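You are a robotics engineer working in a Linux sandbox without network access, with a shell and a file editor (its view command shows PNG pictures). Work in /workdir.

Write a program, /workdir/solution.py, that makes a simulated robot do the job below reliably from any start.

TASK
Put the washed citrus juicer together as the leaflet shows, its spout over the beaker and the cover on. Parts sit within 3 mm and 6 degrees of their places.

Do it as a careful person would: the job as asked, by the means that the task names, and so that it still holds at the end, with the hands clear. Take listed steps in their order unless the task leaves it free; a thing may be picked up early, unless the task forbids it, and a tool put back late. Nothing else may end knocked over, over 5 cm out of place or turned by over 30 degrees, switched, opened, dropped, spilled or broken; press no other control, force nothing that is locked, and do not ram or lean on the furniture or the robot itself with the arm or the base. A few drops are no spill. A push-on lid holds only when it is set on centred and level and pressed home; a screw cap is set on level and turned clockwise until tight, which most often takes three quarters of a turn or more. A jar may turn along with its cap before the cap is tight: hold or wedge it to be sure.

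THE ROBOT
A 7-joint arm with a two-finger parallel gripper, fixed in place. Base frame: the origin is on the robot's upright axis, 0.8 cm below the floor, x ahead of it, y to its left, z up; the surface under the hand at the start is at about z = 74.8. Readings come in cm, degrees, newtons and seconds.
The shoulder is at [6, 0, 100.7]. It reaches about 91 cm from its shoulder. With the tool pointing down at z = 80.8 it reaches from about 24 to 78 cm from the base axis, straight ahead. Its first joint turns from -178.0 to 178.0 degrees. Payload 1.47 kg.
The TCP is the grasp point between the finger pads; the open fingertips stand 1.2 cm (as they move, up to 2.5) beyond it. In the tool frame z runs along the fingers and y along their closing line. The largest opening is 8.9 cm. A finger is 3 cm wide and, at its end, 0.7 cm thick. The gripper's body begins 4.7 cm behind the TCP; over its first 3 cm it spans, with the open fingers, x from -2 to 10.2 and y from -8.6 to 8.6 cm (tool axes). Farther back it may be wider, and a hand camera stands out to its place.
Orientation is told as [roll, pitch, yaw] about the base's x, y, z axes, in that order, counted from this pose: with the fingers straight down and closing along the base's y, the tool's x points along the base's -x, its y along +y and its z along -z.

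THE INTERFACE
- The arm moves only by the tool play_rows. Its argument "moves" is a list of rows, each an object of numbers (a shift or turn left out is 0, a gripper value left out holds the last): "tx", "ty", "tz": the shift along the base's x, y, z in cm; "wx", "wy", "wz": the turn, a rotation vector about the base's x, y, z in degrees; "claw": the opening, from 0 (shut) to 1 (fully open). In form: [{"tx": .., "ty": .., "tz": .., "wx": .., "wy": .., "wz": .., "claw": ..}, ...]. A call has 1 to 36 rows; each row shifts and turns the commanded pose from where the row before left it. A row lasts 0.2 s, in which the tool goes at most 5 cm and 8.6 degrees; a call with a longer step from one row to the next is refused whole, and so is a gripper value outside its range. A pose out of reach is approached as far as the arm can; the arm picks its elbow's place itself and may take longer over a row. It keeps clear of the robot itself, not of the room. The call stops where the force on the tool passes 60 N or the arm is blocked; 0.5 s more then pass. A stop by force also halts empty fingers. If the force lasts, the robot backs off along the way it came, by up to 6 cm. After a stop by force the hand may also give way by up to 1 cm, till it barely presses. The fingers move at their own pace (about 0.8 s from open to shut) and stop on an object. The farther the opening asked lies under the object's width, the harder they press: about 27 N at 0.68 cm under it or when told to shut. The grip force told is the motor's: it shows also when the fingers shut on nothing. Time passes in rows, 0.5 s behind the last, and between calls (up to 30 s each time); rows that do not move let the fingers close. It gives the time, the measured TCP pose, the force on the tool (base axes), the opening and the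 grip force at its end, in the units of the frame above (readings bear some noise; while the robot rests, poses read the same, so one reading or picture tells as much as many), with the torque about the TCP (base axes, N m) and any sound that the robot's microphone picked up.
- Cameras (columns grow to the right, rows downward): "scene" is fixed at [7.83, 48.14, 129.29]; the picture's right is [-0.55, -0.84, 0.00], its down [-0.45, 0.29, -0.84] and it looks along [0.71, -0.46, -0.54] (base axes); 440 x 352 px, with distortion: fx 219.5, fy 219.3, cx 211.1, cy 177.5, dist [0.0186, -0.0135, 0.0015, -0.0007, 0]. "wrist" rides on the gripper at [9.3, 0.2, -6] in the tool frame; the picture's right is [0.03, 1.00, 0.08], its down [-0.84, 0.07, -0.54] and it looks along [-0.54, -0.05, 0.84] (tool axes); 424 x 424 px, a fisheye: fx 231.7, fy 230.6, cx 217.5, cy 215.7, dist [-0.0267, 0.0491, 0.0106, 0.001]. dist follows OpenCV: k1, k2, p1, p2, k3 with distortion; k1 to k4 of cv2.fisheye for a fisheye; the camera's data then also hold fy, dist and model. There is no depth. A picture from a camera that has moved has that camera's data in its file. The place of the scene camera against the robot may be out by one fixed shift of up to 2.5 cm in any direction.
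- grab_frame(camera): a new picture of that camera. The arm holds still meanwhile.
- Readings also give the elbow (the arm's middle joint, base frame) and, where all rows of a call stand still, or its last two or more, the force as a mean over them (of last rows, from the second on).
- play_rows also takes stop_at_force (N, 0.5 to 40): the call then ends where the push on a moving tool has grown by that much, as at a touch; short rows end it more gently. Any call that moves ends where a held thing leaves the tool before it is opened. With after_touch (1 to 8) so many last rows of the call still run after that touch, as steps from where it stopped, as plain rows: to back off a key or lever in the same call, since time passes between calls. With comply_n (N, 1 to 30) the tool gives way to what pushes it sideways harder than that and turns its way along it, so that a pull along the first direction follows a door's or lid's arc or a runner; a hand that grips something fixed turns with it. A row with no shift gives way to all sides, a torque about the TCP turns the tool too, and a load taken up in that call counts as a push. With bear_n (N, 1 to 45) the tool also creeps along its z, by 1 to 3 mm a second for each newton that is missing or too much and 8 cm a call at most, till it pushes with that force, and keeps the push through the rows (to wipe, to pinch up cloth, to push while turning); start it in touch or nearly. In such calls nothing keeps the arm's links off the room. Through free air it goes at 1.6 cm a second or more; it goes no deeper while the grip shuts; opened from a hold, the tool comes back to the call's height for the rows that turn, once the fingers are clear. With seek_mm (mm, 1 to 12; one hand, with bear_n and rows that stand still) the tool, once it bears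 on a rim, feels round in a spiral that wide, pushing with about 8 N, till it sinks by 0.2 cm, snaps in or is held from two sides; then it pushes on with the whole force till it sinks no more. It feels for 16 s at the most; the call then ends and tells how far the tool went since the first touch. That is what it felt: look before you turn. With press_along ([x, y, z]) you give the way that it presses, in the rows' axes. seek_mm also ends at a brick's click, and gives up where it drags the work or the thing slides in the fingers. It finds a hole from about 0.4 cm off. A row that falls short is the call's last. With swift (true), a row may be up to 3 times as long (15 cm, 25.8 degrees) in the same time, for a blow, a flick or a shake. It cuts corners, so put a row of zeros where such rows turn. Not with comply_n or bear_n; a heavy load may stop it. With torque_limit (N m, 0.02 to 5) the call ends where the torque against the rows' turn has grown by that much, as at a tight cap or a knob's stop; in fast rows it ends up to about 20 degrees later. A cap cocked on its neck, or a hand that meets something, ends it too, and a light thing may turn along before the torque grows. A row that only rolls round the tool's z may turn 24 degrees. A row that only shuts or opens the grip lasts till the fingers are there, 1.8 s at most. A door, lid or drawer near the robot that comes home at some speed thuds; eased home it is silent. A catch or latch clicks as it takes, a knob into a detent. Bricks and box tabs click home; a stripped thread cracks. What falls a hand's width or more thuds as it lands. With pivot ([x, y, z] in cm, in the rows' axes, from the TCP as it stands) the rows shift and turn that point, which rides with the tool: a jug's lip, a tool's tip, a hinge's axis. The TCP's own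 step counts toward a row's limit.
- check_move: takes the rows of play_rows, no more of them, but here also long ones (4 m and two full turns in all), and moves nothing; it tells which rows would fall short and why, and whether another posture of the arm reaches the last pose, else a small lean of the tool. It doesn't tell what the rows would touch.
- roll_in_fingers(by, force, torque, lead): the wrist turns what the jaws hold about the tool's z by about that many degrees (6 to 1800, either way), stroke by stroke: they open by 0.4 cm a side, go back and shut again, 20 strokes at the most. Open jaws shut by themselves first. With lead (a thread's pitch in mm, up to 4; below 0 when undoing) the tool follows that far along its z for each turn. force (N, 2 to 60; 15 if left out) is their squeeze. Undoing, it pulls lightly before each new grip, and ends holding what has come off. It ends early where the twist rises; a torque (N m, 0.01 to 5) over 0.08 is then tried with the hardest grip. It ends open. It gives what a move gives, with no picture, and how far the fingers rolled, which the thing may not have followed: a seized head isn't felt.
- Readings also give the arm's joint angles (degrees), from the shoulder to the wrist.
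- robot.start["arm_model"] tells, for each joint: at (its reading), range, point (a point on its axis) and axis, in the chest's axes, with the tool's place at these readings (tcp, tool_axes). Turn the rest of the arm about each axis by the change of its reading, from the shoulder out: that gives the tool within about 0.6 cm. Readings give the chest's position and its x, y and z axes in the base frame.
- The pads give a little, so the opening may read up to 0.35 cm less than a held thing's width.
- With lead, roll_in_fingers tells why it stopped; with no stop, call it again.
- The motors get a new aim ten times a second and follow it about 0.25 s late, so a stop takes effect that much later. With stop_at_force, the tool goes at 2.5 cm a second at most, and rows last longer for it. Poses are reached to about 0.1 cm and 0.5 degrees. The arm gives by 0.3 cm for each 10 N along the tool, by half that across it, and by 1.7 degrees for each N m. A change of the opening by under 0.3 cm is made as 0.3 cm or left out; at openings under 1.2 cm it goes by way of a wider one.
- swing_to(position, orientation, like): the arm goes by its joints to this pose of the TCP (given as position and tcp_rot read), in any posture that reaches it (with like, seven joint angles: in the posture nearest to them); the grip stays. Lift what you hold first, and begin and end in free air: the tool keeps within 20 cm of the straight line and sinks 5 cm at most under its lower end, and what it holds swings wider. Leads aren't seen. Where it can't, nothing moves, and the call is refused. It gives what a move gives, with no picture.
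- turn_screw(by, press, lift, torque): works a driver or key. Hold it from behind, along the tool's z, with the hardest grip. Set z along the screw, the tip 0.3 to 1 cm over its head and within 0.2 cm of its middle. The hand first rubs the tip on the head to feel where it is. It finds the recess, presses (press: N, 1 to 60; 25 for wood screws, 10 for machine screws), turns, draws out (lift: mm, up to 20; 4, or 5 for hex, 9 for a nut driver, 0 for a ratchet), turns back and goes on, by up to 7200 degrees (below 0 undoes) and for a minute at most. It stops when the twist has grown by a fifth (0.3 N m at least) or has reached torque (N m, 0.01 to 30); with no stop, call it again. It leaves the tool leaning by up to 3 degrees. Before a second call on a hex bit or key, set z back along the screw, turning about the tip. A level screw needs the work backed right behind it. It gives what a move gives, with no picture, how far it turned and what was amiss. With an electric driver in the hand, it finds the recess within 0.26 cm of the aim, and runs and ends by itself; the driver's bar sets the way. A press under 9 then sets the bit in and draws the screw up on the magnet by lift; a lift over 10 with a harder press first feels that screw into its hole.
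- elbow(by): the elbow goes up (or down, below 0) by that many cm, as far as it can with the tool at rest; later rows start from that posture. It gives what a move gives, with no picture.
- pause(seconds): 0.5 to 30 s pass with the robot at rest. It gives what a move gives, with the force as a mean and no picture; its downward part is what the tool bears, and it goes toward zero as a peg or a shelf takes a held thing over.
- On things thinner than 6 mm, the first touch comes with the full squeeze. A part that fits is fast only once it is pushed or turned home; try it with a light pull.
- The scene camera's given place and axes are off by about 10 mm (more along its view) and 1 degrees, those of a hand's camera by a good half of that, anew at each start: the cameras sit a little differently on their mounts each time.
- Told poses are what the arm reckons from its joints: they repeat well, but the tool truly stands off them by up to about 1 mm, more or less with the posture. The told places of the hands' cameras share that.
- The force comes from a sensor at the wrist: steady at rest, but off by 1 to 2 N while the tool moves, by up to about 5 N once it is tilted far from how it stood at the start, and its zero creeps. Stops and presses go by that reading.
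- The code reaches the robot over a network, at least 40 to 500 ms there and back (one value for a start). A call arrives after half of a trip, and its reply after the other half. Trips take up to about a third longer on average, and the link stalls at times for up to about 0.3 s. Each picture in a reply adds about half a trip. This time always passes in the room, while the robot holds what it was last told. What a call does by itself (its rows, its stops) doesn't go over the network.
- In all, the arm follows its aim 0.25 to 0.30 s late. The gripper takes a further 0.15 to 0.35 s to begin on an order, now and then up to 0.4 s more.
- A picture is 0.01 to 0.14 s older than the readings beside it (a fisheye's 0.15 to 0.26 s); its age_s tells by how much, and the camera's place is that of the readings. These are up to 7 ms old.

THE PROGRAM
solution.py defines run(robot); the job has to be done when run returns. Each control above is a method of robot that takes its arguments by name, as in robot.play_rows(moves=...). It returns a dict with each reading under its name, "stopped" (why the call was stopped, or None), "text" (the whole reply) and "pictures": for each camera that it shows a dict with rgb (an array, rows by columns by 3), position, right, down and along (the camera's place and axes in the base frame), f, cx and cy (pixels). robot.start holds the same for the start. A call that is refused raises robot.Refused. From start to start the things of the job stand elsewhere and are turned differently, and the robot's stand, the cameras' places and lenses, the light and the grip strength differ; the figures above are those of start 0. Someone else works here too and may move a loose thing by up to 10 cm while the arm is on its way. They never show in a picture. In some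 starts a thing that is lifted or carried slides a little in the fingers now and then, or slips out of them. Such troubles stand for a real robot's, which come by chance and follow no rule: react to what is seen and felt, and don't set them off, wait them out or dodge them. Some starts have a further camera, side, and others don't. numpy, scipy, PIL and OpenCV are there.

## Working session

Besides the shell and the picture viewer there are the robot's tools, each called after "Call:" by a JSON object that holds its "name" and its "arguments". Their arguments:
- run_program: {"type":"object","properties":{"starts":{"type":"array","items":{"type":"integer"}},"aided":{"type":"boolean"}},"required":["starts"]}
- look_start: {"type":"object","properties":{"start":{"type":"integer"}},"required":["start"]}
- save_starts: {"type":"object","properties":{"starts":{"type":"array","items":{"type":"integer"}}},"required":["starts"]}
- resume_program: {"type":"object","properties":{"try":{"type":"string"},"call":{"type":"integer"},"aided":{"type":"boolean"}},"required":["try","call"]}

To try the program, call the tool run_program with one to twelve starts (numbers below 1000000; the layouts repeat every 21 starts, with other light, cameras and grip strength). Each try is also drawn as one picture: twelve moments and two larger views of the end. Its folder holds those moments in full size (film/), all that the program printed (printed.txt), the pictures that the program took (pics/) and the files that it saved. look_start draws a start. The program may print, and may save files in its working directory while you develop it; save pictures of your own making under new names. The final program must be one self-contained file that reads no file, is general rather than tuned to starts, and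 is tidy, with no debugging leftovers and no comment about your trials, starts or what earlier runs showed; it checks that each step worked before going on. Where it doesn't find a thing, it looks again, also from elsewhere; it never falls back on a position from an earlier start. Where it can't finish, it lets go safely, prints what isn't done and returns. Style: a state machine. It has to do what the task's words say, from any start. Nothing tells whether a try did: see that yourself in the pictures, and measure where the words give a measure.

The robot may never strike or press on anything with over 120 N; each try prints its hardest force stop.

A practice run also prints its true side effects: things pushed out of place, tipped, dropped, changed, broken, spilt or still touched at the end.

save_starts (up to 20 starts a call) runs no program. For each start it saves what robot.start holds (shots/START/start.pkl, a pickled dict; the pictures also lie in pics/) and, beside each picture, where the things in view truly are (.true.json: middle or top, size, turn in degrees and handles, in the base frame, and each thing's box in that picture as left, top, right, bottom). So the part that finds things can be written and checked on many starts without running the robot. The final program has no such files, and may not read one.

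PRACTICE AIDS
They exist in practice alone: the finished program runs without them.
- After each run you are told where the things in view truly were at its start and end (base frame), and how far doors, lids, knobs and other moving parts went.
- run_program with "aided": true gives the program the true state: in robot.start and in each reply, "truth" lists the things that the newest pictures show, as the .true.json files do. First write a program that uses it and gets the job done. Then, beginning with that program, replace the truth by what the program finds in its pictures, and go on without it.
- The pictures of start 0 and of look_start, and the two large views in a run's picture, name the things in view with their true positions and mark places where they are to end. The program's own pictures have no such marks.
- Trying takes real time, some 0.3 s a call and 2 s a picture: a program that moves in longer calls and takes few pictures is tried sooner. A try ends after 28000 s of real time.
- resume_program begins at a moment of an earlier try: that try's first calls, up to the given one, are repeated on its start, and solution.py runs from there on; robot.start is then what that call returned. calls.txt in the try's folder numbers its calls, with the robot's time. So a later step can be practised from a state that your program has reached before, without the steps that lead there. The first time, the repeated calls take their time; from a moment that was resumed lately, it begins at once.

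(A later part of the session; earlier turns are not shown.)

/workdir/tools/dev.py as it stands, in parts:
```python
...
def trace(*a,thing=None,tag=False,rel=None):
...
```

Call:
{"name": "run_program", "arguments": {"starts": [0,1,3,4,6,7,8,9,10,11], "aided": true}}

```text
start 0: the program ran to its end; ended at 817 s after 503 calls; force stops 0; side effects: none; picture: runs/021_start0/film.png
truly, at the start (base frame, cm): juicer motor middle [47.5, 5.2, 80.4], turned -77.0 degrees; drip pan middle [52.6, 46.3, 76.0], turned -17.0 degrees; drip grid middle [50.5, 33.9, 76.5], turned -163.0 degrees; juice beaker middle [70.9, -13.4, 78.1], turned -11.0 degrees; drive shaft middle [55.8, -14.0, 78.6], turned 106.0 degrees; juice bowl middle [71.1, -26.3, 77.6], turned 171.0 degrees; pulp strainer middle [57.8, -26.8, 76.1], turned 172.0 degrees; small reamer middle [60.0, -15.5, 76.9], turned 142.0 degrees; large reamer middle [60.0, 27.5, 77.6], turned 30.0 degrees; dust cover middle [65.8, 40.3, 79.2], turned -61.0 degrees
truly, at the end (base frame, cm): juicer motor middle [47.5, 5.2, 80.4], turned -77.0 degrees; drip pan middle [40.8, 3.6, 76.4], turned -77.0 degrees; drip grid middle [40.8, 3.6, 77.3], turned 103.0 degrees; juice beaker middle [40.8, 3.6, 79.9], turned 122.0 degrees; juice bowl middle [53.6, 6.4, 87.1], turned 98.0 degrees; pulp strainer middle [51.7, 6.0, 87.0], turned -147.0 degrees; large reamer middle [51.8, 6.1, 92.0], turned 17.0 degrees; dust cover middle [51.6, 6.2, 92.8], turned -78.0 degrees; parts tray middle [59.3, 38.5, 75.5], turned -100.0 degrees
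take: the hand met something at the large reamer
take: the hand met something at the large reamer
take: the hand met something at the large reamer
take: the hand met something at the large reamer
take: the hand met something at the large reamer
The juicer is put together.

start 1: the program ran to its end; ended at 280 s after 122 calls; force stops 0; side effects: juicer grid is still touched; picture: runs/021_start1/film.png
truly, at the start (base frame, cm): juicer motor middle [56.6, -2.2, 78.8], turned -76.0 degrees; drip pan middle [48.1, 19.0, 74.5], turned -46.0 degrees; drip grid middle [45.3, 30.9, 74.9], turned -174.0 degrees; juice beaker middle [56.8, 16.0, 76.5], turned -93.0 degrees; drive shaft middle [46.1, -28.9, 77.0], turned 133.0 degrees; juice bowl middle [63.5, 27.8, 76.1], turned -156.0 degrees; pulp strainer middle [51.0, -41.8, 74.5], turned -97.0 degrees; small reamer middle [54.4, -29.4, 75.3], turned -124.0 degrees; large reamer middle [64.5, -29.2, 76.1], turned 130.0 degrees; dust cover middle [66.1, -43.8, 77.6], turned -91.0 degrees; parts tray middle [56.5, 24.0, 73.9], turned -85.0 degrees
truly, at the end (base frame, cm): juicer motor middle [56.4, -2.3, 78.8], turned -75.0 degrees; drip pan middle [49.8, -4.1, 74.8], turned -166.0 degrees; drip grid middle [49.9, -4.2, 75.7], turned 104.0 degrees; juice beaker middle [56.8, 16.0, 76.5], turned -93.0 degrees; drive shaft middle [46.1, -28.9, 77.0], turned 133.0 degrees; juice bowl middle [63.5, 27.8, 76.1], turned -156.0 degrees; pulp strainer middle [51.0, -41.8, 74.5], turned -97.0 degrees; small reamer middle [54.4, -29.4, 75.3], turned -124.0 degrees; large reamer middle [64.5, -29.2, 76.1], turned 130.0 degrees; parts tray middle [56.5, 24.0, 73.9], turned -85.0 degrees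; parts tray middle [58.6, -38.2, 73.9], turned -87.0 degrees; teal t-shirt middle [88.5, 11.0, 77.6], its own corners (two of the hem, then the upper outer ends) [[79.1, 10.3, 73.7], [89.6, 12.8, 73.4], [80.2, -1.7, 74.4], [81.7, 17.1, 73.3]], the middle of its top edge [99.6, 7.5, 73.7], 12% lying open; parts tray middle [64.6, 24.2, 48.5], turned -88.0 degrees
fit_in: the drip grid does not go home
Not done: drip grid, juice beaker, drive shaft, juice bowl, pulp strainer, small reamer, large reamer, dust cover

start 3: the program ran to its end; ended at 688 s after 398 calls; force stops 0; side effects: none; picture: runs/021_start3/film.png
truly, at the start (base frame, cm): juicer motor middle [43.7, -1.6, 80.9], turned -59.0 degrees; drip pan middle [50.7, 21.1, 76.3], turned 131.0 degrees; drip grid middle [52.5, 32.0, 76.8], turned -91.0 degrees; juice beaker middle [67.4, -26.4, 78.5], turned -90.0 degrees; drive shaft middle [54.4, -23.7, 78.9], turned -34.0 degrees; juice bowl middle [66.7, 29.3, 77.9], turned -167.0 degrees; pulp strainer middle [56.5, -37.9, 76.3], turned -135.0 degrees; small reamer middle [59.8, -26.0, 77.2], turned 46.0 degrees; large reamer middle [62.2, 17.2, 77.9], turned 11.0 degrees; dust cover middle [70.8, -37.5, 79.6], turned 95.0 degrees
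truly, at the end (base frame, cm): juicer motor middle [43.6, -1.6, 80.9], turned -59.0 degrees; drip pan middle [37.3, -5.3, 76.6], turned 31.0 degrees; drip grid middle [37.2, -5.2, 77.5], turned 121.0 degrees; juice beaker middle [37.4, -5.3, 80.3], turned -29.0 degrees; juice bowl middle [45.8, -0.2, 87.9], turned -61.0 degrees; pulp strainer middle [47.5, 0.8, 87.8], turned -131.0 degrees; large reamer middle [47.6, 0.8, 93.1], turned -47.0 degrees; dust cover middle [47.6, 0.8, 93.9], turned 126.0 degrees; parts tray middle [60.9, 26.9, 75.7], turned -96.0 degrees
take: the drip pan is not where it was
The juicer is put together.

start 4: the program ran to its end; ended at 580 s after 385 calls; force stops 0; side effects: none; picture: runs/021_start4/film.png
truly, at the start (base frame, cm): juicer motor middle [55.0, 5.8, 79.2], turned -143.0 degrees; drip pan middle [51.9, 29.5, 74.9], turned 39.0 degrees; drip grid middle [50.7, 39.8, 75.4], turned -51.0 degrees; juice beaker middle [62.1, 24.0, 77.0], turned 16.0 degrees; drive shaft middle [51.1, -20.2, 77.5], turned -136.0 degrees; juice bowl middle [69.0, -32.8, 76.5], turned -102.0 degrees; pulp strainer middle [54.3, -38.5, 75.0], turned -31.0 degrees; small reamer middle [59.2, -21.4, 75.8], turned 150.0 degrees; large reamer middle [69.4, -22.5, 76.5], turned -15.0 degrees; dust cover middle [65.0, 38.8, 78.1], turned 111.0 degrees
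truly, at the end (base frame, cm): juicer motor middle [55.0, 5.8, 79.2], turned -143.0 degrees; drip pan middle [50.9, 11.4, 75.3], turned -143.0 degrees; drip grid middle [50.9, 11.5, 76.1], turned 37.0 degrees; juice beaker middle [51.0, 11.3, 78.7], turned -83.0 degrees; juice bowl middle [59.4, 2.9, 85.9], turned 107.0 degrees; pulp strainer middle [57.6, 2.3, 85.9], turned 7.0 degrees; large reamer middle [57.7, 2.4, 90.8], turned 113.0 degrees; dust cover middle [57.6, 2.4, 91.6], turned 149.0 degrees; parts tray middle [60.8, 34.1, 74.4], turned -89.0 degrees
The juicer is put together.

start 6: the program ran to its end; ended at 772 s after 399 calls; force stops 0; side effects: none; picture: runs/021_start6/film.png
truly, at the start (base frame, cm): juicer motor middle [54.9, 1.4, 80.0], turned 45.0 degrees; drip pan middle [58.6, 26.6, 75.6], turned -117.0 degrees; drip grid middle [60.3, 38.1, 76.1], turned 64.0 degrees; juice beaker middle [67.7, 24.4, 77.7], turned -37.0 degrees; drive shaft middle [52.1, -21.9, 78.2], turned 27.0 degrees; juice bowl middle [74.2, 36.4, 77.2], turned 108.0 degrees; pulp strainer middle [53.5, -33.8, 75.6], turned -64.0 degrees; small reamer middle [60.1, -19.2, 76.5], turned -166.0 degrees; large reamer middle [66.0, -20.1, 77.2], turned 95.0 degrees; dust cover middle [67.8, -34.0, 78.8], turned -31.0 degrees; parts tray middle [68.5, 31.3, 75.0], turned -103.0 degrees
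truly, at the end (base frame, cm): juicer motor middle [54.9, 1.4, 80.0], turned 45.0 degrees; drip pan middle [59.8, -3.6, 75.9], turned 45.0 degrees; drip grid middle [59.8, -3.6, 76.8], turned 45.0 degrees; juice beaker middle [59.8, -3.5, 79.5], turned -83.0 degrees; juice bowl middle [53.1, 3.2, 87.0], turned 45.0 degrees; pulp strainer middle [51.7, 4.6, 86.8], turned -26.0 degrees; large reamer middle [51.8, 4.5, 92.0], turned 20.0 degrees; dust cover middle [51.7, 4.7, 92.8], turned -106.0 degrees; parts tray middle [68.5, 31.3, 75.0], turned -103.0 degrees
take: the hand met something at the small reamer
The juicer is put together.

start 7: the program ran to its end; ended at 204 s after 81 calls; force stops 0; side effects: juicer pan is still touched; picture: runs/021_start7/film.png
truly, at the start (base frame, cm): juicer motor middle [49.0, -15.9, 80.2], turned 29.0 degrees; drip pan middle [54.1, 17.5, 75.9], turned 175.0 degrees; drip grid middle [52.9, 7.0, 76.4], turned 67.0 degrees; juice beaker middle [59.7, -44.6, 78.0], turned -142.0 degrees; drive shaft middle [46.0, -42.5, 78.4], turned -160.0 degrees; juice bowl middle [66.5, 17.2, 77.5], turned -11.0 degrees; pulp strainer middle [49.0, -56.5, 76.0], turned -37.0 degrees; small reamer middle [52.4, -43.4, 76.8], turned 57.0 degrees; large reamer middle [61.8, 5.2, 77.5], turned 52.0 degrees; dust cover middle [64.2, -56.3, 79.0], turned 108.0 degrees
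truly, at the end (base frame, cm): juicer motor middle [49.0, -15.9, 80.2], turned 28.0 degrees; drip pan middle [52.3, -21.9, 76.5], turned 118.0 degrees; drip grid middle [52.9, 7.0, 76.4], turned 67.0 degrees; drive shaft middle [46.0, -42.5, 78.4], turned -160.0 degrees; juice bowl middle [66.5, 17.2, 77.5], turned -11.0 degrees; pulp strainer middle [49.0, -56.5, 76.0], turned -37.0 degrees; large reamer middle [61.8, 5.2, 77.5], turned 52.0 degrees; dust cover middle [64.2, -56.3, 79.0], turned 108.0 degrees; parts tray middle [57.6, -51.0, 75.4], turned -88.0 degrees; parts tray middle [61.6, 14.1, 75.4], turned -90.0 degrees; citrus juicer leaflet middle [85.8, -43.8, 87.9], turned -94.0 degrees; teal t-shirt middle [88.5, -2.2, 79.0], its own corners (two of the hem, then the upper outer ends) [[79.0, -2.4, 75.2], [89.6, -0.3, 74.8], [79.6, -14.5, 75.9], [82.0, 4.3, 74.8]], the middle of its top edge [99.3, -6.2, 75.1], 12% lying open
fit_in: the drip pan does not go home
Not done: drip pan, drip grid, juice beaker, drive shaft, juice bowl, pulp strainer, small reamer, large reamer, dust cover

start 8: the program ran to its end; ended at 135 s after 74 calls; force stops 0; side effects: none; picture: runs/021_start8/film.png
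truly, at the start (base frame, cm): juicer motor middle [56.4, 46.4, 80.3], turned 126.0 degrees; drip pan middle [37.3, 52.8, 75.7], turned 22.0 degrees; drip grid middle [30.8, 60.4, 76.2], turned 31.0 degrees; juice beaker middle [46.4, 55.5, 77.9], turned -67.0 degrees; drive shaft middle [61.0, 16.7, 78.4], turned -56.0 degrees; juice bowl middle [40.3, 68.9, 77.4], turned -94.0 degrees; pulp strainer middle [75.6, 9.5, 75.8], turned 135.0 degrees; small reamer middle [66.5, 20.7, 76.6], turned 7.0 degrees; large reamer middle [69.2, 26.3, 77.4], turned -51.0 degrees; dust cover middle [82.0, 22.9, 79.0], turned -131.0 degrees; parts tray middle [38.9, 62.8, 75.1], turned -46.0 degrees
truly, at the end (base frame, cm): juicer motor middle [56.4, 46.4, 80.3], turned 126.0 degrees; drip pan middle [50.5, 41.1, 86.7], turned 126.0 degrees; drip grid middle [30.8, 60.4, 76.2], turned 31.0 degrees; juice beaker middle [46.4, 55.5, 77.9], turned -67.0 degrees; drive shaft middle [61.0, 16.7, 78.4], turned -56.0 degrees; juice bowl middle [40.3, 68.9, 77.4], turned -94.0 degrees; pulp strainer middle [75.6, 9.5, 75.8], turned 135.0 degrees; small reamer middle [66.5, 20.7, 76.6], turned 7.0 degrees; large reamer middle [69.2, 26.3, 77.4], turned -51.0 degrees; dust cover middle [82.0, 22.9, 79.0], turned -131.0 degrees; parts tray middle [38.9, 62.8, 75.1], turned -46.0 degrees; parts tray middle [74.8, 19.7, 75.1], turned -37.0 degrees
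carry: the hand was stopped on its way down
find_part: the drip pan is not to be seen
find_part: the drip pan is not to be seen
Not done: drip pan, drip grid, juice beaker, drive shaft, juice bowl, pulp strainer, small reamer, large reamer, dust cover

start 9: the program ran to its end; ended at 613 s after 326 calls; force stops 0; side effects: none; picture: runs/021_start9/film.png
truly, at the start (base frame, cm): juicer motor middle [62.4, 2.7, 79.8], turned 121.0 degrees; drip pan middle [58.7, 38.8, 75.1], turned -108.0 degrees; drip grid middle [58.3, 28.0, 75.6], turned -130.0 degrees; juice beaker middle [68.4, 25.5, 77.3], turned -136.0 degrees; drive shaft middle [52.5, -14.6, 77.8], turned 11.0 degrees; juice bowl middle [75.7, 34.0, 76.8], turned -120.0 degrees; pulp strainer middle [53.4, -29.1, 75.2], turned -69.0 degrees; small reamer middle [58.4, -14.9, 76.0], turned -155.0 degrees; large reamer middle [65.9, -20.4, 76.8], turned -8.0 degrees; dust cover middle [69.0, -33.4, 78.5], turned 37.0 degrees; parts tray middle [61.3, -26.6, 74.5], turned -99.0 degrees
truly, at the end (base frame, cm): juicer motor middle [62.4, 2.7, 79.8], turned 121.0 degrees; drip pan middle [68.7, 6.3, 75.5], turned 31.0 degrees; drip grid middle [68.8, 6.2, 76.4], turned -59.0 degrees; juice beaker middle [68.7, 6.4, 79.2], turned -135.0 degrees; drive shaft middle [58.4, 0.3, 87.9], turned 1.0 degrees; juice bowl middle [58.0, 2.2, 86.9], turned -169.0 degrees; pulp strainer middle [58.5, 0.3, 86.8], turned -42.0 degrees; small reamer middle [70.7, -9.5, 75.3], turned 22.0 degrees; large reamer middle [65.1, -20.1, 76.8], turned -15.0 degrees; dust cover middle [65.7, -32.7, 78.5], turned 28.0 degrees; parts tray middle [60.3, -24.6, 74.5], turned -106.0 degrees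; citrus juicer leaflet middle [89.4, -23.7, 87.1], turned -97.0 degrees
take: the pulp strainer is not where it was
carry: the small reamer slipped out of the fingers
find_part: the small reamer is not to be seen
find_part: the small reamer is not to be seen
Not done: small reamer, large reamer, dust cover

start 10: the program ran to its end; ended at 698 s after 373 calls; force stops 0; side effects: none; picture: runs/021_start10/film.png
truly, at the start (base frame, cm): juicer motor middle [66.0, 2.9, 80.1], turned 11.0 degrees; drip pan middle [57.6, 37.5, 75.7], turned -14.0 degrees; drip grid middle [57.6, 24.2, 76.2], turned 83.0 degrees; juice beaker middle [66.5, 24.5, 77.8], turned 35.0 degrees; drive shaft middle [52.1, -18.8, 78.3], turned 66.0 degrees; juice bowl middle [72.4, 36.8, 77.3], turned -144.0 degrees; pulp strainer middle [57.7, -31.3, 75.8], turned 59.0 degrees; small reamer middle [61.3, -21.9, 76.6], turned 67.0 degrees; large reamer middle [71.5, -18.1, 77.3], turned -160.0 degrees; dust cover middle [73.0, -30.1, 78.9], turned -83.0 degrees
truly, at the end (base frame, cm): juicer motor middle [65.9, 3.0, 80.1], turned 11.0 degrees; drip pan middle [67.4, -3.9, 76.0], turned -79.0 degrees; drip grid middle [67.4, -3.8, 76.9], turned 11.0 degrees; juice beaker middle [67.2, -3.7, 79.6], turned -43.0 degrees; juice bowl middle [67.0, 7.3, 86.9], turned 92.0 degrees; pulp strainer middle [65.1, 7.2, 86.7], turned 69.0 degrees; large reamer middle [65.2, 7.3, 91.8], turned 120.0 degrees; dust cover middle [65.1, 7.3, 92.6], turned -43.0 degrees; parts tray middle [65.5, 32.3, 75.2], turned -87.0 degrees; teal t-shirt middle [93.7, 19.7, 78.8], its own corners (two of the hem, then the upper outer ends) [[84.2, 18.9, 74.9], [94.8, 21.6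, 74.6], [85.5, 6.9, 75.6], [86.9, 25.8, 74.5]], the middle of its top edge [104.8, 16.3, 74.9], 12% lying open
The juicer is put together.

start 11: the program ran to its end; ended at 595 s after 394 calls; force stops 0; side effects: none; picture: runs/021_start11/film.png
truly, at the start (base frame, cm): juicer motor middle [55.0, -4.1, 78.7], turned -53.0 degrees; drip pan middle [51.1, 30.8, 74.4], turned -177.0 degrees; drip grid middle [52.6, 15.2, 74.8], turned 26.0 degrees; juice beaker middle [71.2, -27.3, 76.4], turned -132.0 degrees; drive shaft middle [57.0, -24.5, 76.9], turned -38.0 degrees; juice bowl middle [66.6, 27.2, 76.0], turned -160.0 degrees; pulp strainer middle [58.2, -40.1, 74.4], turned -171.0 degrees; small reamer middle [60.8, -26.3, 75.2], turned -113.0 degrees; large reamer middle [61.6, 16.9, 76.0], turned -7.0 degrees; dust cover middle [73.9, -41.5, 77.5], turned -76.0 degrees; parts tray middle [66.4, -35.0, 73.8], turned -88.0 degrees
truly, at the end (base frame, cm): juicer motor middle [55.0, -4.2, 78.7], turned -54.0 degrees; drip pan middle [49.6, -8.3, 74.7], turned 127.0 degrees; drip grid middle [49.6, -8.3, 75.5], turned 127.0 degrees; juice beaker middle [49.6, -8.3, 78.2], turned -37.0 degrees; juice bowl middle [58.7, 0.3, 85.4], turned 171.0 degrees; pulp strainer middle [58.4, -1.6, 85.3], turned -123.0 degrees; large reamer middle [58.6, -1.6, 90.3], turned -30.0 degrees; dust cover middle [58.5, -1.7, 91.1], turned -69.0 degrees; parts tray middle [60.6, 23.9, 73.8], turned -82.0 degrees; teal t-shirt middle [89.4, 15.0, 77.5], its own corners (two of the hem, then the upper outer ends) [[80.1, 13.3, 73.6], [90.3, 17.0, 73.3], [82.6, 1.5, 74.3], [82.0, 20.4, 73.2]], the middle of its top edge [100.8, 12.8, 73.5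], 12% lying open
take: the juice bowl is not where it was
The juicer is put together.
```

```bash
cd /workdir; cat > tools/tp.sh <<'E'
# tp.sh RUN_start from to : trace with picture numbers
grep -v "^         off\|^search" /workdir/runs/$1/trace.txt | grep -v "^      #[0-9]* [ps][lw].*\] *$" | sed -n "/${2:-.}/,/${3:-NEVER}/p" | sed 's/ q \[[^]]*\]//; s/; the commanded.*//' | cut -c1-165 | tr '\n' '~' | sed 's/ *#[0-9]* pic \([0-9]*\)~/[\1] /g' | tr '~' '\n'
E
sh tools/tp.sh 021_start1 "approach drip pan" | head -60;  sh tools/tp.sh 021_start7 "calib" | head -50
```

```text
STATE approach drip pan
plan 8.6 tilt 0 width 7.7 8.9
[11] confirm drip pan 0.82 [-0.06  0.05  0.  ] | err [0.01 0.08 0.12] tool [-0.05 -0.07] yaw 0.1 tilt 0/0
STATE take drip pan
[12] confirm drip pan 0.77 [0.06 0.01 0.  ] | err [0.07 0.09 0.12] tool [-0.02 -0.11] yaw 0.8 tilt 0/0
[13] [14] load 0.69 0.85 [-0.08 -0.09  0.07] [ 0.   -0.77 -0.  ] | err [0.09 0.01 0.12] tool [ 0.06 -0.07] yaw -0.2 tilt 0/0
STATE carry drip pan
[15] load 0.66 0.85 [-0.15 -0.01  0.18] [ 0.   -1.76 -0.  ] | err [ 0.06 -0.02  0.12] tool [ 0.06 -0.02] yaw -0.2 tilt 0/0
[16] load 0.56 0.65 [ 0.01 -0.01 -0.09] [ 0.  -0.1 -0. ] | err [-0.09  0.03  0.09] tool [0.08 0.05] yaw -0.5 tilt 0/0
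confirm motor 0.87 [-0.02 -0.    0.  ] | err [0.07 0.05 0.09] tool [-0.08  0.03] yaw 0.4 tilt 0/0
STATE fit_in drip pan
[17] load 0.21 0.75 [-0.19  0.01 -0.12] [ 0.   -0.15 -0.  ] | err [ 0.01 -0.05  0.1 ] tool [ 0.   -0.05] yaw -0.5 tilt 0/0
      #51 play_ t103 [50.05, -3.86, 77.01] [-0.2, -0.3, 14.6] F [0.3, 0.1, 0.0] T [-0.02, 0.03, -0.01] w 7.72 19.9 stopped in row 5: TOUCH
[18] gap 0.65 (0, 0, 0) 0 False | err [-0.04  0.03  0.13] tool [0.03 0.04] yaw 0.5 tilt 0/0 | TRUE rel [  0.05 -11.12   1.3 ] yaw 0.0
      #54 play_ t123 [49.77, -4.22, 76.48] [-0.1, -0.2, 16.4] F [-1.5, 0.1, 7.2] T [0.17, 0.32, 0.04] w 7.72 20.0  {'the tool went since the first touch': [-0.3, -0.
      #55 play_ t124 [49.75, -4.2, 76.48] [-0.1, -0.2, 16.4] F [0.6, 0.2, 0.4] T [-0.02, -0.02, -0.03] w 7.72 19.0 stopped in row 1: TOUCH
[19] gap 0.12 (0, 0, 0) 0 True | err [-0.06 -0.02  0.08] tool [0.06 0.  ] yaw 0.4 tilt 0/0 | TRUE rel [ -0.02 -11.26   0.8 ] yaw 0.0
STATE let_go drip pan
[20] placed drip pan 0.0 | err [-0.05 -0.02  0.08] tool [ 0.05 -0.  ] yaw 0.4 tilt 0/0 | TRUE rel [ -0.02 -11.26   0.8 ] yaw 0.0
[21] [22] STATE approach drip grid
plan 6.2 tilt 0 width 7.0 8.9
[23] confirm drip grid 0.95 [ 0.12 -0.01  0.  ] | err [ 0.02  0.07 -0.02] tool [-0.07 -0.03] yaw 0.3 tilt 0/0
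STATE take drip grid
[24] confirm drip grid 0.94 [0.   0.08 0.  ] | err [ 0.02  0.15 -0.02] tool [-0.15 -0.04] yaw 0.4 tilt 0/0
[25] [26] load 0.92 0.96 [ 0.12  0.01 -0.12] [-0.   -0.03  0.  ] | err [ 0.02  0.15 -0.02] tool [-0.15 -0.04] yaw 0.4 tilt 0/0
STATE carry drip grid
[27] load 0.78 0.82 [ 0.1  -0.01 -0.07] [ 0.   -0.22  0.  ] | err [0.   0.11 0.02] tool [-0.11 -0.02] yaw 0.4 tilt 0/0
[28] load 0.17 0.64 [ 0.07 -0.08  0.35] [0.   1.54 0.  ] | err [0.11 0.07 0.58] tool [-0.13  0.04] yaw -0.3 tilt 0/0
confirm drip pan 0.0 [0. 0. 0.] | err [-0.05 -0.02  0.08] tool [ 0.05 -0.  ] yaw 0.4 tilt 0/0
STATE fit_in drip grid
[29] load 0.18 0.74 [-0.03 -0.    0.52] [ 0. -0. -0.] | err [0.12 0.01 0.61] tool [-0.12 -0.02] yaw -0.3 tilt 0/0
      #92 play_ t194 [49.75, -4.22, 79.7] [0.0, 0.2, 14.5] F [-0.2, 0.1, 1.6] T [-0.05, 0.06, -0.01] w 6.94 19.7 stopped in row 2: TOUCH
[30] gap 1.89 (0, 0, 0) 0 False | err [ 0.1  -0.01  0.52] tool [-0.1  -0.03] yaw 0.4 tilt 0/0 | TRUE rel [ -0.05 -11.36   2.5 ] yaw -2.0
      #95 play_ t203 [50.0, -4.09, 78.37] [0.0, -0.1, 15.0] F [0.0, 0.0, 0.5] T [-0.04, -0.01, -0.01] w 6.94 20.0 stopped in row 3: it sank and bears again, or is he
      #96 play_ t204 [50.01, -4.09, 78.37] [0.1, -0.1, 15.0] F [-0.2, 0.1, 0.7] T [-0.03, -0.03, -0.01] w 6.94 19.5 stopped in row 3: TOUCH
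[31] gap 0.56 (0, 0, 0) 0 True | err [0.07 0.03 0.59] tool [-0.08  0.01] yaw -0.1 tilt 0/0 | TRUE rel [ -0.06 -11.04   1.1 ] yaw -1.0
      #100 play_ t211 [49.92, -4.16, 78.36] [0.0, -0.1, 14.5] F [0.2, 0.1, 0.5] T [-0.03, 0.02, 0.0] w 6.94 19.0 stopped in row 10: TOUCH
[32] gap 0.55 [0.  0.2 0. ] 0 False | err [0.08 0.06 0.58] tool [-0.09  0.03] yaw 0.4 tilt 0/0 | TRUE rel [  0.01 -11.17   1.1 ] yaw -2.0
      #103 play_ t231 [49.84, -3.83, 78.36] [0.0, -0.2, 14.3] F [-0.7, -0.7, 4.7] T [0.1, 0.17, 0.06] w 6.94 20.0  {'the tool went since the first touch': [-0.11, 0.
      #104 play_ t232 [49.82, -3.83, 78.36] [0.0, -0.2, 14.3] F [0.2, -0.5, 0.9] T [0.0, -0.03, 0.01] w 6.94 20.0 stopped in row 2: TOUCH
[33] gap 0.55 [0.  0.2 0. ] 0 True | err [0.1  0.09 0.58] tool [-0.12  0.06] yaw 0.2 tilt 0/0 | TRUE rel [ -0.16 -11.09   1.1 ] yaw -1.0
      #108 play_ t239 [49.62, -4.07, 78.4] [0.2, -0.1, 14.5] F [0.9, 0.0, 0.7] T [-0.05, -0.06, 0.02] w 6.94 19.4 stopped in row 11: TOUCH
[34] gap 0.59 [-0.17 -0.1   0.  ] 0 False | err [0.08 0.02 0.53] tool [-0.09  0.01] yaw -0.6 tilt 0/0 | TRUE rel [ -0.02 -11.33   1.2 ] yaw 0.0
      #111 play_ t259 [49.92, -3.77, 78.38] [0.0, 0.6, 14.2] F [-4.5, -1.9, 4.3] T [0.01, 0.0, 0.14] w 6.94 19.8  {'the tool went since the first touch': [0.3, 0.33,
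      #112 play_ t260 [49.88, -3.75, 78.38] [0.0, 0.6, 14.2] F [-0.2, 0.4, 0.7] T [-0.05, -0.04, 0.0] w 6.94 20.0 stopped in row 2: TOUCH
[35] gap 0.57 [-0.17 -0.1   0.  ] 0 True | err [0.12 0.06 0.6 ] tool [-0.12  0.02] yaw 0.1 tilt 1/1 | TRUE rel [ -0.02 -10.99   1.1 ] yaw 0.0
      #116 play_ t267 [49.7, -4.27, 78.67] [0.1, 0.2, 14.7] F [-1.0, 3.2, 0.4] T [0.07, 0.0, 0.1] w 6.94 19.5 stopped in row 9: TOUCH
[36] gap 0.86 [ 0.17 -0.1   0.  ] 0 False | err [0.14 0.05 0.59] tool [-0.15  0.01] yaw -0.4 tilt 0/0 | TRUE rel [  0.2  -11.29   1.4 ] yaw 0.0
      #119 play_ t276 [49.88, -4.17, 78.36] [0.0, 0.4, 14.0] F [0.1, -0.1, 1.1] T [0.0, -0.03, -0.02] w 6.94 19.2 stopped in row 3: it sank and bears again, or is he
      #120 play_ t278 [49.92, -4.14, 78.36] [0.0, 0.4, 14.0] F [-0.3, 0.4, 0.5] T [-0.06, -0.04, -0.01] w 6.94 19.8 stopped in row 2: TOUCH
[37] gap 0.55 [ 0.17 -0.1   0.  ] 0 True | err [0.06 0.06 0.58] tool [-0.07  0.04] yaw -0.1 tilt 0/0 | TRUE rel [  0.15 -11.07   1.1 ] yaw -1.0
TROUBLE the drip grid does not go home
calls 122 pics 38 cpu 19.396061734
STATE calibrate_camera drip pan
[2] [3] [4] calibrate [ 0.   -0.07 -0.39 -0.74 -0.49  0.31] [0.87, 0.94, 0.87] | err [0.04 0.02 0.09] tool [-0.04 -0.02] yaw -0.3 tilt 0/0
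STATE survey drip pan
[5] [6] [7] [8] [9] [10] calibrate [ 0.   -0.09 -0.38 -0.77 -0.4   0.28] 8 0.9892582954918864 | err [0.04 0.01 0.05] tool [ 0.05 -0.03] yaw -0.4 tilt 0/0
STATE approach drip pan
plan 8.6 tilt 0 width 7.6 8.9
[11] confirm drip pan 0.71 [-0.14  0.07  0.  ] | err [-0.08  0.09  0.  ] tool [-0.09 -0.09] yaw -0.4 tilt 0/0
STATE take drip pan
[12] confirm drip pan 0.76 [-0.05  0.08  0.  ] | err [-0.13  0.17  0.  ] tool [-0.14 -0.16] yaw -0.0 tilt 0/0
[13] [14] load 0.44 0.61 [ 0.11 -0.09  0.04] [ 0.   -0.52  0.  ] | err [-0.13  0.04  0.  ] tool [-0.13 -0.02] yaw -0.0 tilt 0/0
STATE carry drip pan
[15] load 0.58 0.83 [ 0.07  0.08 -0.01] [ 0. -1.  0.] | err [-0.07  0.07  0.02] tool [-0.08 -0.06] yaw -0.0 tilt 0/0
[16] load 0.41 0.6 [ 0.14  0.05 -0.03] [-0.    0.22 -0.  ] | err [-0.03  0.15  0.07] tool [-0.14 -0.04] yaw -0.3 tilt 0/0
confirm motor 0.86 [ 0.04 -0.02  0.  ] | err [ 0.08 -0.02  0.05] tool [ 0.05 -0.06] yaw -0.4 tilt 0/0
STATE fit_in drip pan
[17] load 0.46 0.73 [-0.07  0.01 -0.14] [-0.   -0.14 -0.  ] | err [-0.05  0.12  0.03] tool [-0.13 -0.01] yaw -0.3 tilt 0/0
      #51 play_ t105 [52.37, -21.94, 78.62] [-0.2, 0.2, 118.6] F [0.2, 0.3, 0.1] T [-0.05, 0.03, -0.01] w 7.63 20.6 stopped in row 4: TOUCH
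[18] gap 0.85 (0, 0, 0) 0 False | err [0.06 0.06 0.86] tool [-0.02 -0.09] yaw -0.3 tilt 0/4 | TRUE rel [ -0.07 -11.3    0.71] yaw 0.0
      #54 play_ t125 [52.16, -21.85, 78.55] [-0.1, -0.9, 119.0] F [-0.7, 0.4, 4.0] T [0.18, -0.08, 0.02] w 7.63 20.7  {'the tool went since the first touch': [-0.23,
      #55 play_ t126 [52.19, -21.79, 78.53] [-0.1, -1.1, 119.0] F [0.1, -0.2, 0.9] T [0.09, -0.01, -0.02] w 7.63 20.6 stopped in row 3: TOUCH
[19] gap 0.76 (0, 0, 0) 0 True | err [-0.04  0.04  0.82] tool [-0.06  0.01] yaw -0.0 tilt 0/4 | TRUE rel [  0.11 -11.17   0.71] yaw 0.0
      #59 play_ t131 [52.28, -21.75, 78.63] [-0.2, 0.7, 118.5] F [-1.2, -0.3, -0.3] T [-0.05, -0.02, 0.02] w 7.63 20.9 stopped in row 3: TOUCH
[20] gap 0.86 [0.  0.2 0. ] 0 False | err [0.06 0.11 0.9 ] tool [-0.06 -0.1 ] yaw -0.4 tilt 1/5 | TRUE rel [  0.03 -11.12   0.71] yaw 0.0
      #62 play_ t150 [51.86, -21.89, 78.63] [-0.1, 0.6, 116.3] F [-2.9, -0.6, 4.1] T [0.2, 0.07, 0.14] w 7.63 20.2  {'the tool went since the first touch': [-0.42, -
      #63 play_ t152 [51.86, -21.89, 78.62] [-0.2, 0.4, 116.3] F [-1.9, 0.0, 2.0] T [0.01, 0.04, 0.03] w 7.63 20.7 stopped in row 3: TOUCH
[21] gap 0.85 [0.  0.2 0. ] 0 True | err [0.07 0.09 0.88] tool [-0.03 -0.1 ] yaw 0.3 tilt 1/5 | TRUE rel [  0.04 -11.11   0.71] yaw -1.0
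      #67 play_ t157 [52.29, -22.12, 78.64] [0.1, 0.7, 117.9] F [-1.0, -0.1, 0.2] T [-0.03, 0.03, -0.05] w 7.63 20.9 stopped in row 3: TOUCH
[22] gap 0.87 [-0.17 -0.1   0.  ] 0 False | err [-0.01  0.07  0.89] tool [-0.06 -0.02] yaw -0.1 tilt 1/4 | TRUE rel [  0.04 -11.52   0.71] yaw 0.0
      #70 play_ t176 [51.75, -21.99, 78.6] [-0.2, 0.2, 116.3] F [-0.9, -1.3, 3.4] T [0.1, 0.14, 0.04] w 7.63 21.0  {'the tool went since the first touch': [-0.52, 0.
      #71 play_ t177 [51.75, -22.0, 78.58] [-0.1, 0.0, 116.3] F [-0.7, -0.2, 1.6] T [0.05, 0.04, -0.01] w 7.63 21.0 stopped in row 2: TOUCH
[23] gap 0.81 [-0.17 -0.1   0.  ] 0 True | err [-0.02  0.03  0.84] tool [-0.04 -0.  ] yaw 0.5 tilt 0/4 | TRUE rel [  0.04 -11.11   0.71] yaw -1.0
      #75 play_ t182 [52.5, -21.96, 78.64] [0.0, 0.4, 118.7] F [-3.2, -1.3, 0.4] T [-0.04, -0.02, 0.02] w 7.63 20.6 stopped in row 3: TOUCH
[24] gap 0.87 [ 0.17 -0.1   0.  ] 0 False | err [0.01 0.03 0.88] tool [-0.02 -0.02] yaw -0.2 tilt 0/4 | TRUE rel [  0.1  -11.4    0.71] yaw 0.0
      #78 play_ t201 [52.31, -21.91, 78.5] [-0.4, -0.9, 118.2] F [-3.2, 7.7, 3.9] T [0.21, 0.29, 0.03] w 7.63 20.9  {'the tool went since the first touch': [-0.19, 0
      #79 play_ t202 [52.29, -21.93, 78.49] [-0.3, -0.9, 118.2] F [0.1, 0.5, 0.2] T [-0.05, 0.04, -0.01] w 7.63 20.8 stopped in row 2: TOUCH
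[25] gap 0.72 [ 0.17 -0.1   0.  ] 0 True | err [-0.    0.03  0.73] tool [-0.04 -0.02] yaw 0.3 tilt 1/3 | TRUE rel [  0.1  -11.21   0.71] yaw 0.0
TROUBLE the drip pan does not go home
calls 81 pics 26 cpu 18.404690299
```

```bash
cd /workdir && sh tools/tp.sh 021_start8 "calib" | head -24; echo;  sh tools/tp.sh 021_start9 "approach pulp" | head -44; echo; sh tools/tp.sh 021_start0 "approach large" | head -24; echo; sh tools/tp.sh 021_start6 "approach small" | head -16
```

```text
STATE calibrate_camera drip pan
[2] [3] [4] calibrate [ 0.15  0.01 -0.39 -0.35 -0.3  -0.46] [0.94, 0.92, 0.89] | err [0.   0.01 0.19] tool [-0.01 -0.  ] yaw -0.2 tilt 0/0
STATE survey drip pan
[5] [6] [7] [8] [9] [10] calibrate [ 0.14  0.01 -0.38 -0.3  -0.16 -0.47] 9 1.0521251009592967 | err [-0.    0.    0.08] tool [ 0.04 -0.  ] yaw -0.1 tilt 0/0
STATE approach drip pan
plan 17.4 tilt 20 width 0.2 2.2
[11] confirm drip pan 0.7 [0.08 0.03 0.  ] | err [ 0.15  0.06 -0.04] tool [-0.02  0.16] yaw -0.1 tilt 0/0
STATE take drip pan
[12] confirm drip pan 0.8 [ 0.03 -0.03  0.  ] | err [ 0.18  0.03 -0.04] tool [-0.05  0.18] yaw 0.1 tilt 0/0
[13] [14] load 0.59 0.82 [-0.06  0.12  0.  ] [ 0.    0.27 -0.  ] | err [ 0.07  0.02 -0.04] tool [-0.02  0.07] yaw 0.1 tilt 0/0
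STATE carry drip pan
[15] load 0.62 0.85 [ 0.1  -0.09 -0.28] [-0.    0.31 -0.  ] | err [-0.01 -0.04 -0.05] tool [-0.05 -0.02] yaw 0.1 tilt 0/0
[16] load 0.68 0.79 [-0.03  0.14  0.03] [-0.    0.61  0.  ] | err [-0.01  0.04  0.02] tool [-0.01  0.03] yaw -0.2 tilt 0/0
confirm motor 0.79 [-0.01 -0.03  0.  ] | err [-0.02 -0.03  0.08] tool [ 0.06 -0.02] yaw -0.1 tilt 0/0
      #47 play_ t97 [53.55, 38.34, 89.5] [0.4, 19.8, 35.7] F [-0.1, 0.2, 0.1] T [0.0, 0.01, 0.0] w 0.32 25.2 stopped in row 10: TOUCH
TROUBLE the hand was stopped on its way down
STATE recover drip pan
[17] STATE find_part drip pan
[18] [19] [20] TROUBLE the drip pan is not to be seen
STATE recover drip pan
[21] STATE find_part drip pan
[22] [23] [24] TROUBLE the drip pan is not to be seen
calls 74 pics 25 cpu 21.520024859

STATE approach pulp strainer
plan 6.0 tilt 0 width 0.3 2.3
[67] confirm pulp strainer 0.88 [ 0.02 -0.03  0.  ] | err [0.03 0.02 0.12] tool [ 0.01 -0.03] yaw 0.0 tilt 0/0
STATE take pulp strainer
[68] confirm pulp strainer 0.06 [-0.07  0.11  0.  ] | err [-0.95 -6.57  0.12] tool [2.48 6.15] yaw 0.0 tilt 0/0
TROUBLE the pulp strainer is not where it was
STATE recover pulp strainer
[69] STATE find_part pulp strainer
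[70] [71] [72] STATE approach pulp strainer
plan 6.0 tilt 0 width 0.3 2.3
[73] confirm pulp strainer 0.92 [-0.   -0.02  0.  ] | err [-0.03 -0.03  0.06] tool [-0.01  0.04] yaw 0.0 tilt 0/0
STATE take pulp strainer
[74] confirm pulp strainer 0.8 [ 0.04 -0.05  0.  ] | err [ 0.01 -0.09  0.06] tool [0.06 0.07] yaw 0.0 tilt 0/0
[75] [76] load 0.4 0.9 [0.16 0.09 0.04] [-0.   -0.45 -0.  ] | err [-0.06  0.06  0.06] tool [-0.08 -0.02] yaw 0.0 tilt 0/0
STATE carry pulp strainer
[77] load 0.24 0.93 [0.11 0.06 0.1 ] [-0.   -0.46  0.  ] | err [-0.16  0.12  0.03] tool [-0.19 -0.03] yaw 0.0 tilt 0/0
[78] load 0.29 0.93 [0.11 0.06 0.09] [ 0.   -0.78 -0.  ] | err [-0.2   0.06  0.09] tool [-0.2  -0.06] yaw 0.0 tilt 0/0
confirm juice bowl 0.62 [-0.21 -0.05  0.  ] | err [-0.1  -0.02 -0.11] tool [-0.1   0.02] yaw -72.6 tilt 0/0
STATE fit_in pulp strainer
[79] load 0.2 0.89 [0.14 0.06 0.12] [ 0.   -0.82  0.  ] | err [-0.18  0.08  0.09] tool [-0.18 -0.08] yaw 0.0 tilt 0/0
      #270 play_ t516 [58.28, -5.48, 91.92] [0.0, 0.3, -179.6] F [0.1, 0.0, 0.5] T [-0.04, 0.02, 0.0] w 0.52 21.9 stopped in row 10: TOUCH
[80] gap -0.19 (0, 0, 0) 0 False | err [-0.15  0.07  0.01] tool [-0.15 -0.07] yaw 0.0 tilt 0/0 | TRUE rel [-0.08  0.17 13.95] yaw -161.0
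STATE let_go pulp strainer
[81] placed pulp strainer 0.0 | err [-0.25 -0.03 -0.06] tool [-0.25  0.03] yaw 0.0 tilt 0/0 | TRUE rel [-0.05  0.04 11.29] yaw -163.0
[82] [83] STATE approach small reamer
plan 4.9 tilt 0 width 3.8 5.8
[84] confirm small reamer 0.74 [-0.06  0.05  0.  ] | err [-0.09  0.1   0.16] tool [-0.11 -0.07] yaw -25.0 tilt 0/0
STATE take small reamer
[85] confirm small reamer 0.72 [ 0.21 -0.08  0.  ] | err [0.13 0.02 0.16] tool [ 0.11 -0.06] yaw -25.0 tilt 0/0
[86] [87] load 0.35 0.62 [-0.02  0.12 -0.04] [-0.   -9.92  0.  ] | err [0.22 0.2  0.06] tool [ 0.16 -0.25] yaw -29.0 tilt 0/0
STATE carry small reamer
[88] TROUBLE the small reamer slipped out of the fingers
STATE recover small reamer
[89]       #302 play_ t576 [58.48, -14.87, 97.0] [-0.1, 0.1, 164.8] F [0.4, -0.3, 0.1] T [0.05, 0.06, 0.0] w 5.84 0.0  {'heard': 'thud'}
STATE find_part small reamer
[90] [91] [92] TROUBLE the small reamer is not to be seen
STATE recover small reamer
[93] STATE find_part small reamer
[94] [95] [96] TROUBLE the small reamer is not to be seen
calls 326 pics 97 cpu 37.608776054

STATE approach large reamer
plan 5.3 tilt 0 width 5.4 7.4
[94] confirm large reamer 0.75 [-0.06 -0.04  0.  ] | err [-0.04 -0.06  0.16] tool [-0.07  0.03] yaw 0.0 tilt 0/0
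STATE take large reamer
[95] confirm large reamer 0.8 [0.13 0.05 0.  ] | err [ 0.09 -0.01  0.16] tool [0.07 0.05] yaw 0.0 tilt 0/0
      #327 play_ t540 [60.1, 27.4, 77.86] [0.1, -0.3, -150.1] F [0.0, 0.1, 1.0] T [-0.04, -0.01, 0.0] w 7.37 0.4 stopped in row 13: TOUCH
TROUBLE the hand met something at the large reamer
STATE recover large reamer
[96] STATE find_part large reamer
[97] [98] [99] STATE approach large reamer
plan 5.3 tilt 0 width 5.4 7.4
[100] confirm large reamer 0.77 [-0.04 -0.05  0.  ] | err [-0.05 -0.05  0.09] tool [-0.07  0.02] yaw 0.0 tilt 0/0
STATE take large reamer
[101] confirm large reamer 0.76 [0.07 0.06 0.  ] | err [0.03 0.01 0.09] tool [0.03 0.  ] yaw 0.0 tilt 0/0
      #349 play_ t578 [60.04, 27.52, 77.9] [-0.2, 0.1, -149.9] F [0.2, 0.6, 1.1] T [-0.05, -0.04, 0.02] w 7.37 0.2 stopped in row 13: TOUCH
TROUBLE the hand met something at the large reamer
STATE recover large reamer
[102] STATE find_part large reamer
[103] [104] [105] STATE approach large reamer
plan 5.3 tilt 0 width 5.4 7.4
[106] confirm large reamer 0.78 [-0.05 -0.03  0.  ] | err [-0.04 -0.05  0.06] tool [-0.06  0.02] yaw 0.0 tilt 0/0
STATE take large reamer
[107] confirm large reamer 0.76 [0.06 0.05 0.  ] | err [ 0.02 -0.    0.06] tool [0.02 0.01] yaw 0.0 tilt 0/0
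      #371 play_ t615 [60.0, 27.45, 77.87] [0.1, 0.0, -150.2] F [-0.4, 0.5, 1.1] T [-0.06, 0.02, -0.01] w 7.37 0.0 stopped in row 13: TOUCH

STATE approach small reamer
plan 5.1 tilt 0 width 3.7 5.7
[78] confirm small reamer 0.73 [-0.11  0.07  0.  ] | err [-0.03  0.12  0.07] tool [-0.09 -0.08] yaw -14.0 tilt 0/0
STATE take small reamer
[79] confirm small reamer 0.63 [ 0.17 -0.12  0.  ] | err [ 0.13 -0.    0.07] tool [ 0.11 -0.06] yaw -14.0 tilt 0/0
      #270 play_ t518 [60.21, -19.18, 77.93] [0.2, 0.0, 150.0] F [-0.4, -0.4, 1.3] T [0.03, 0.01, 0.02] w 5.69 0.0 stopped in row 10: TOUCH
TROUBLE the hand met something at the small reamer
STATE recover small reamer
[80] STATE find_part small reamer
[81] [82] [83] STATE approach small reamer
plan 5.1 tilt 0 width 3.7 5.7
[84] confirm small reamer 0.71 [-0.08  0.08  0.  ] | err [-0.03  0.13  0.02] tool [-0.1 -0.1] yaw -14.0 tilt 0/0
STATE take small reamer
[85] confirm small reamer 0.65 [ 0.12 -0.14  0.  ] | err [ 0.09 -0.    0.02] tool [ 0.07 -0.04] yaw -14.0 tilt 0/0
[86] [87] load 0.62 0.7 [ 0.26 -0.08 -0.12] [ 0.   -3.86 -0.  ] | err [0.07 0.07 0.02] tool [ 0.02 -0.09] yaw -15.0 tilt 0/0
STATE carry small reamer
```

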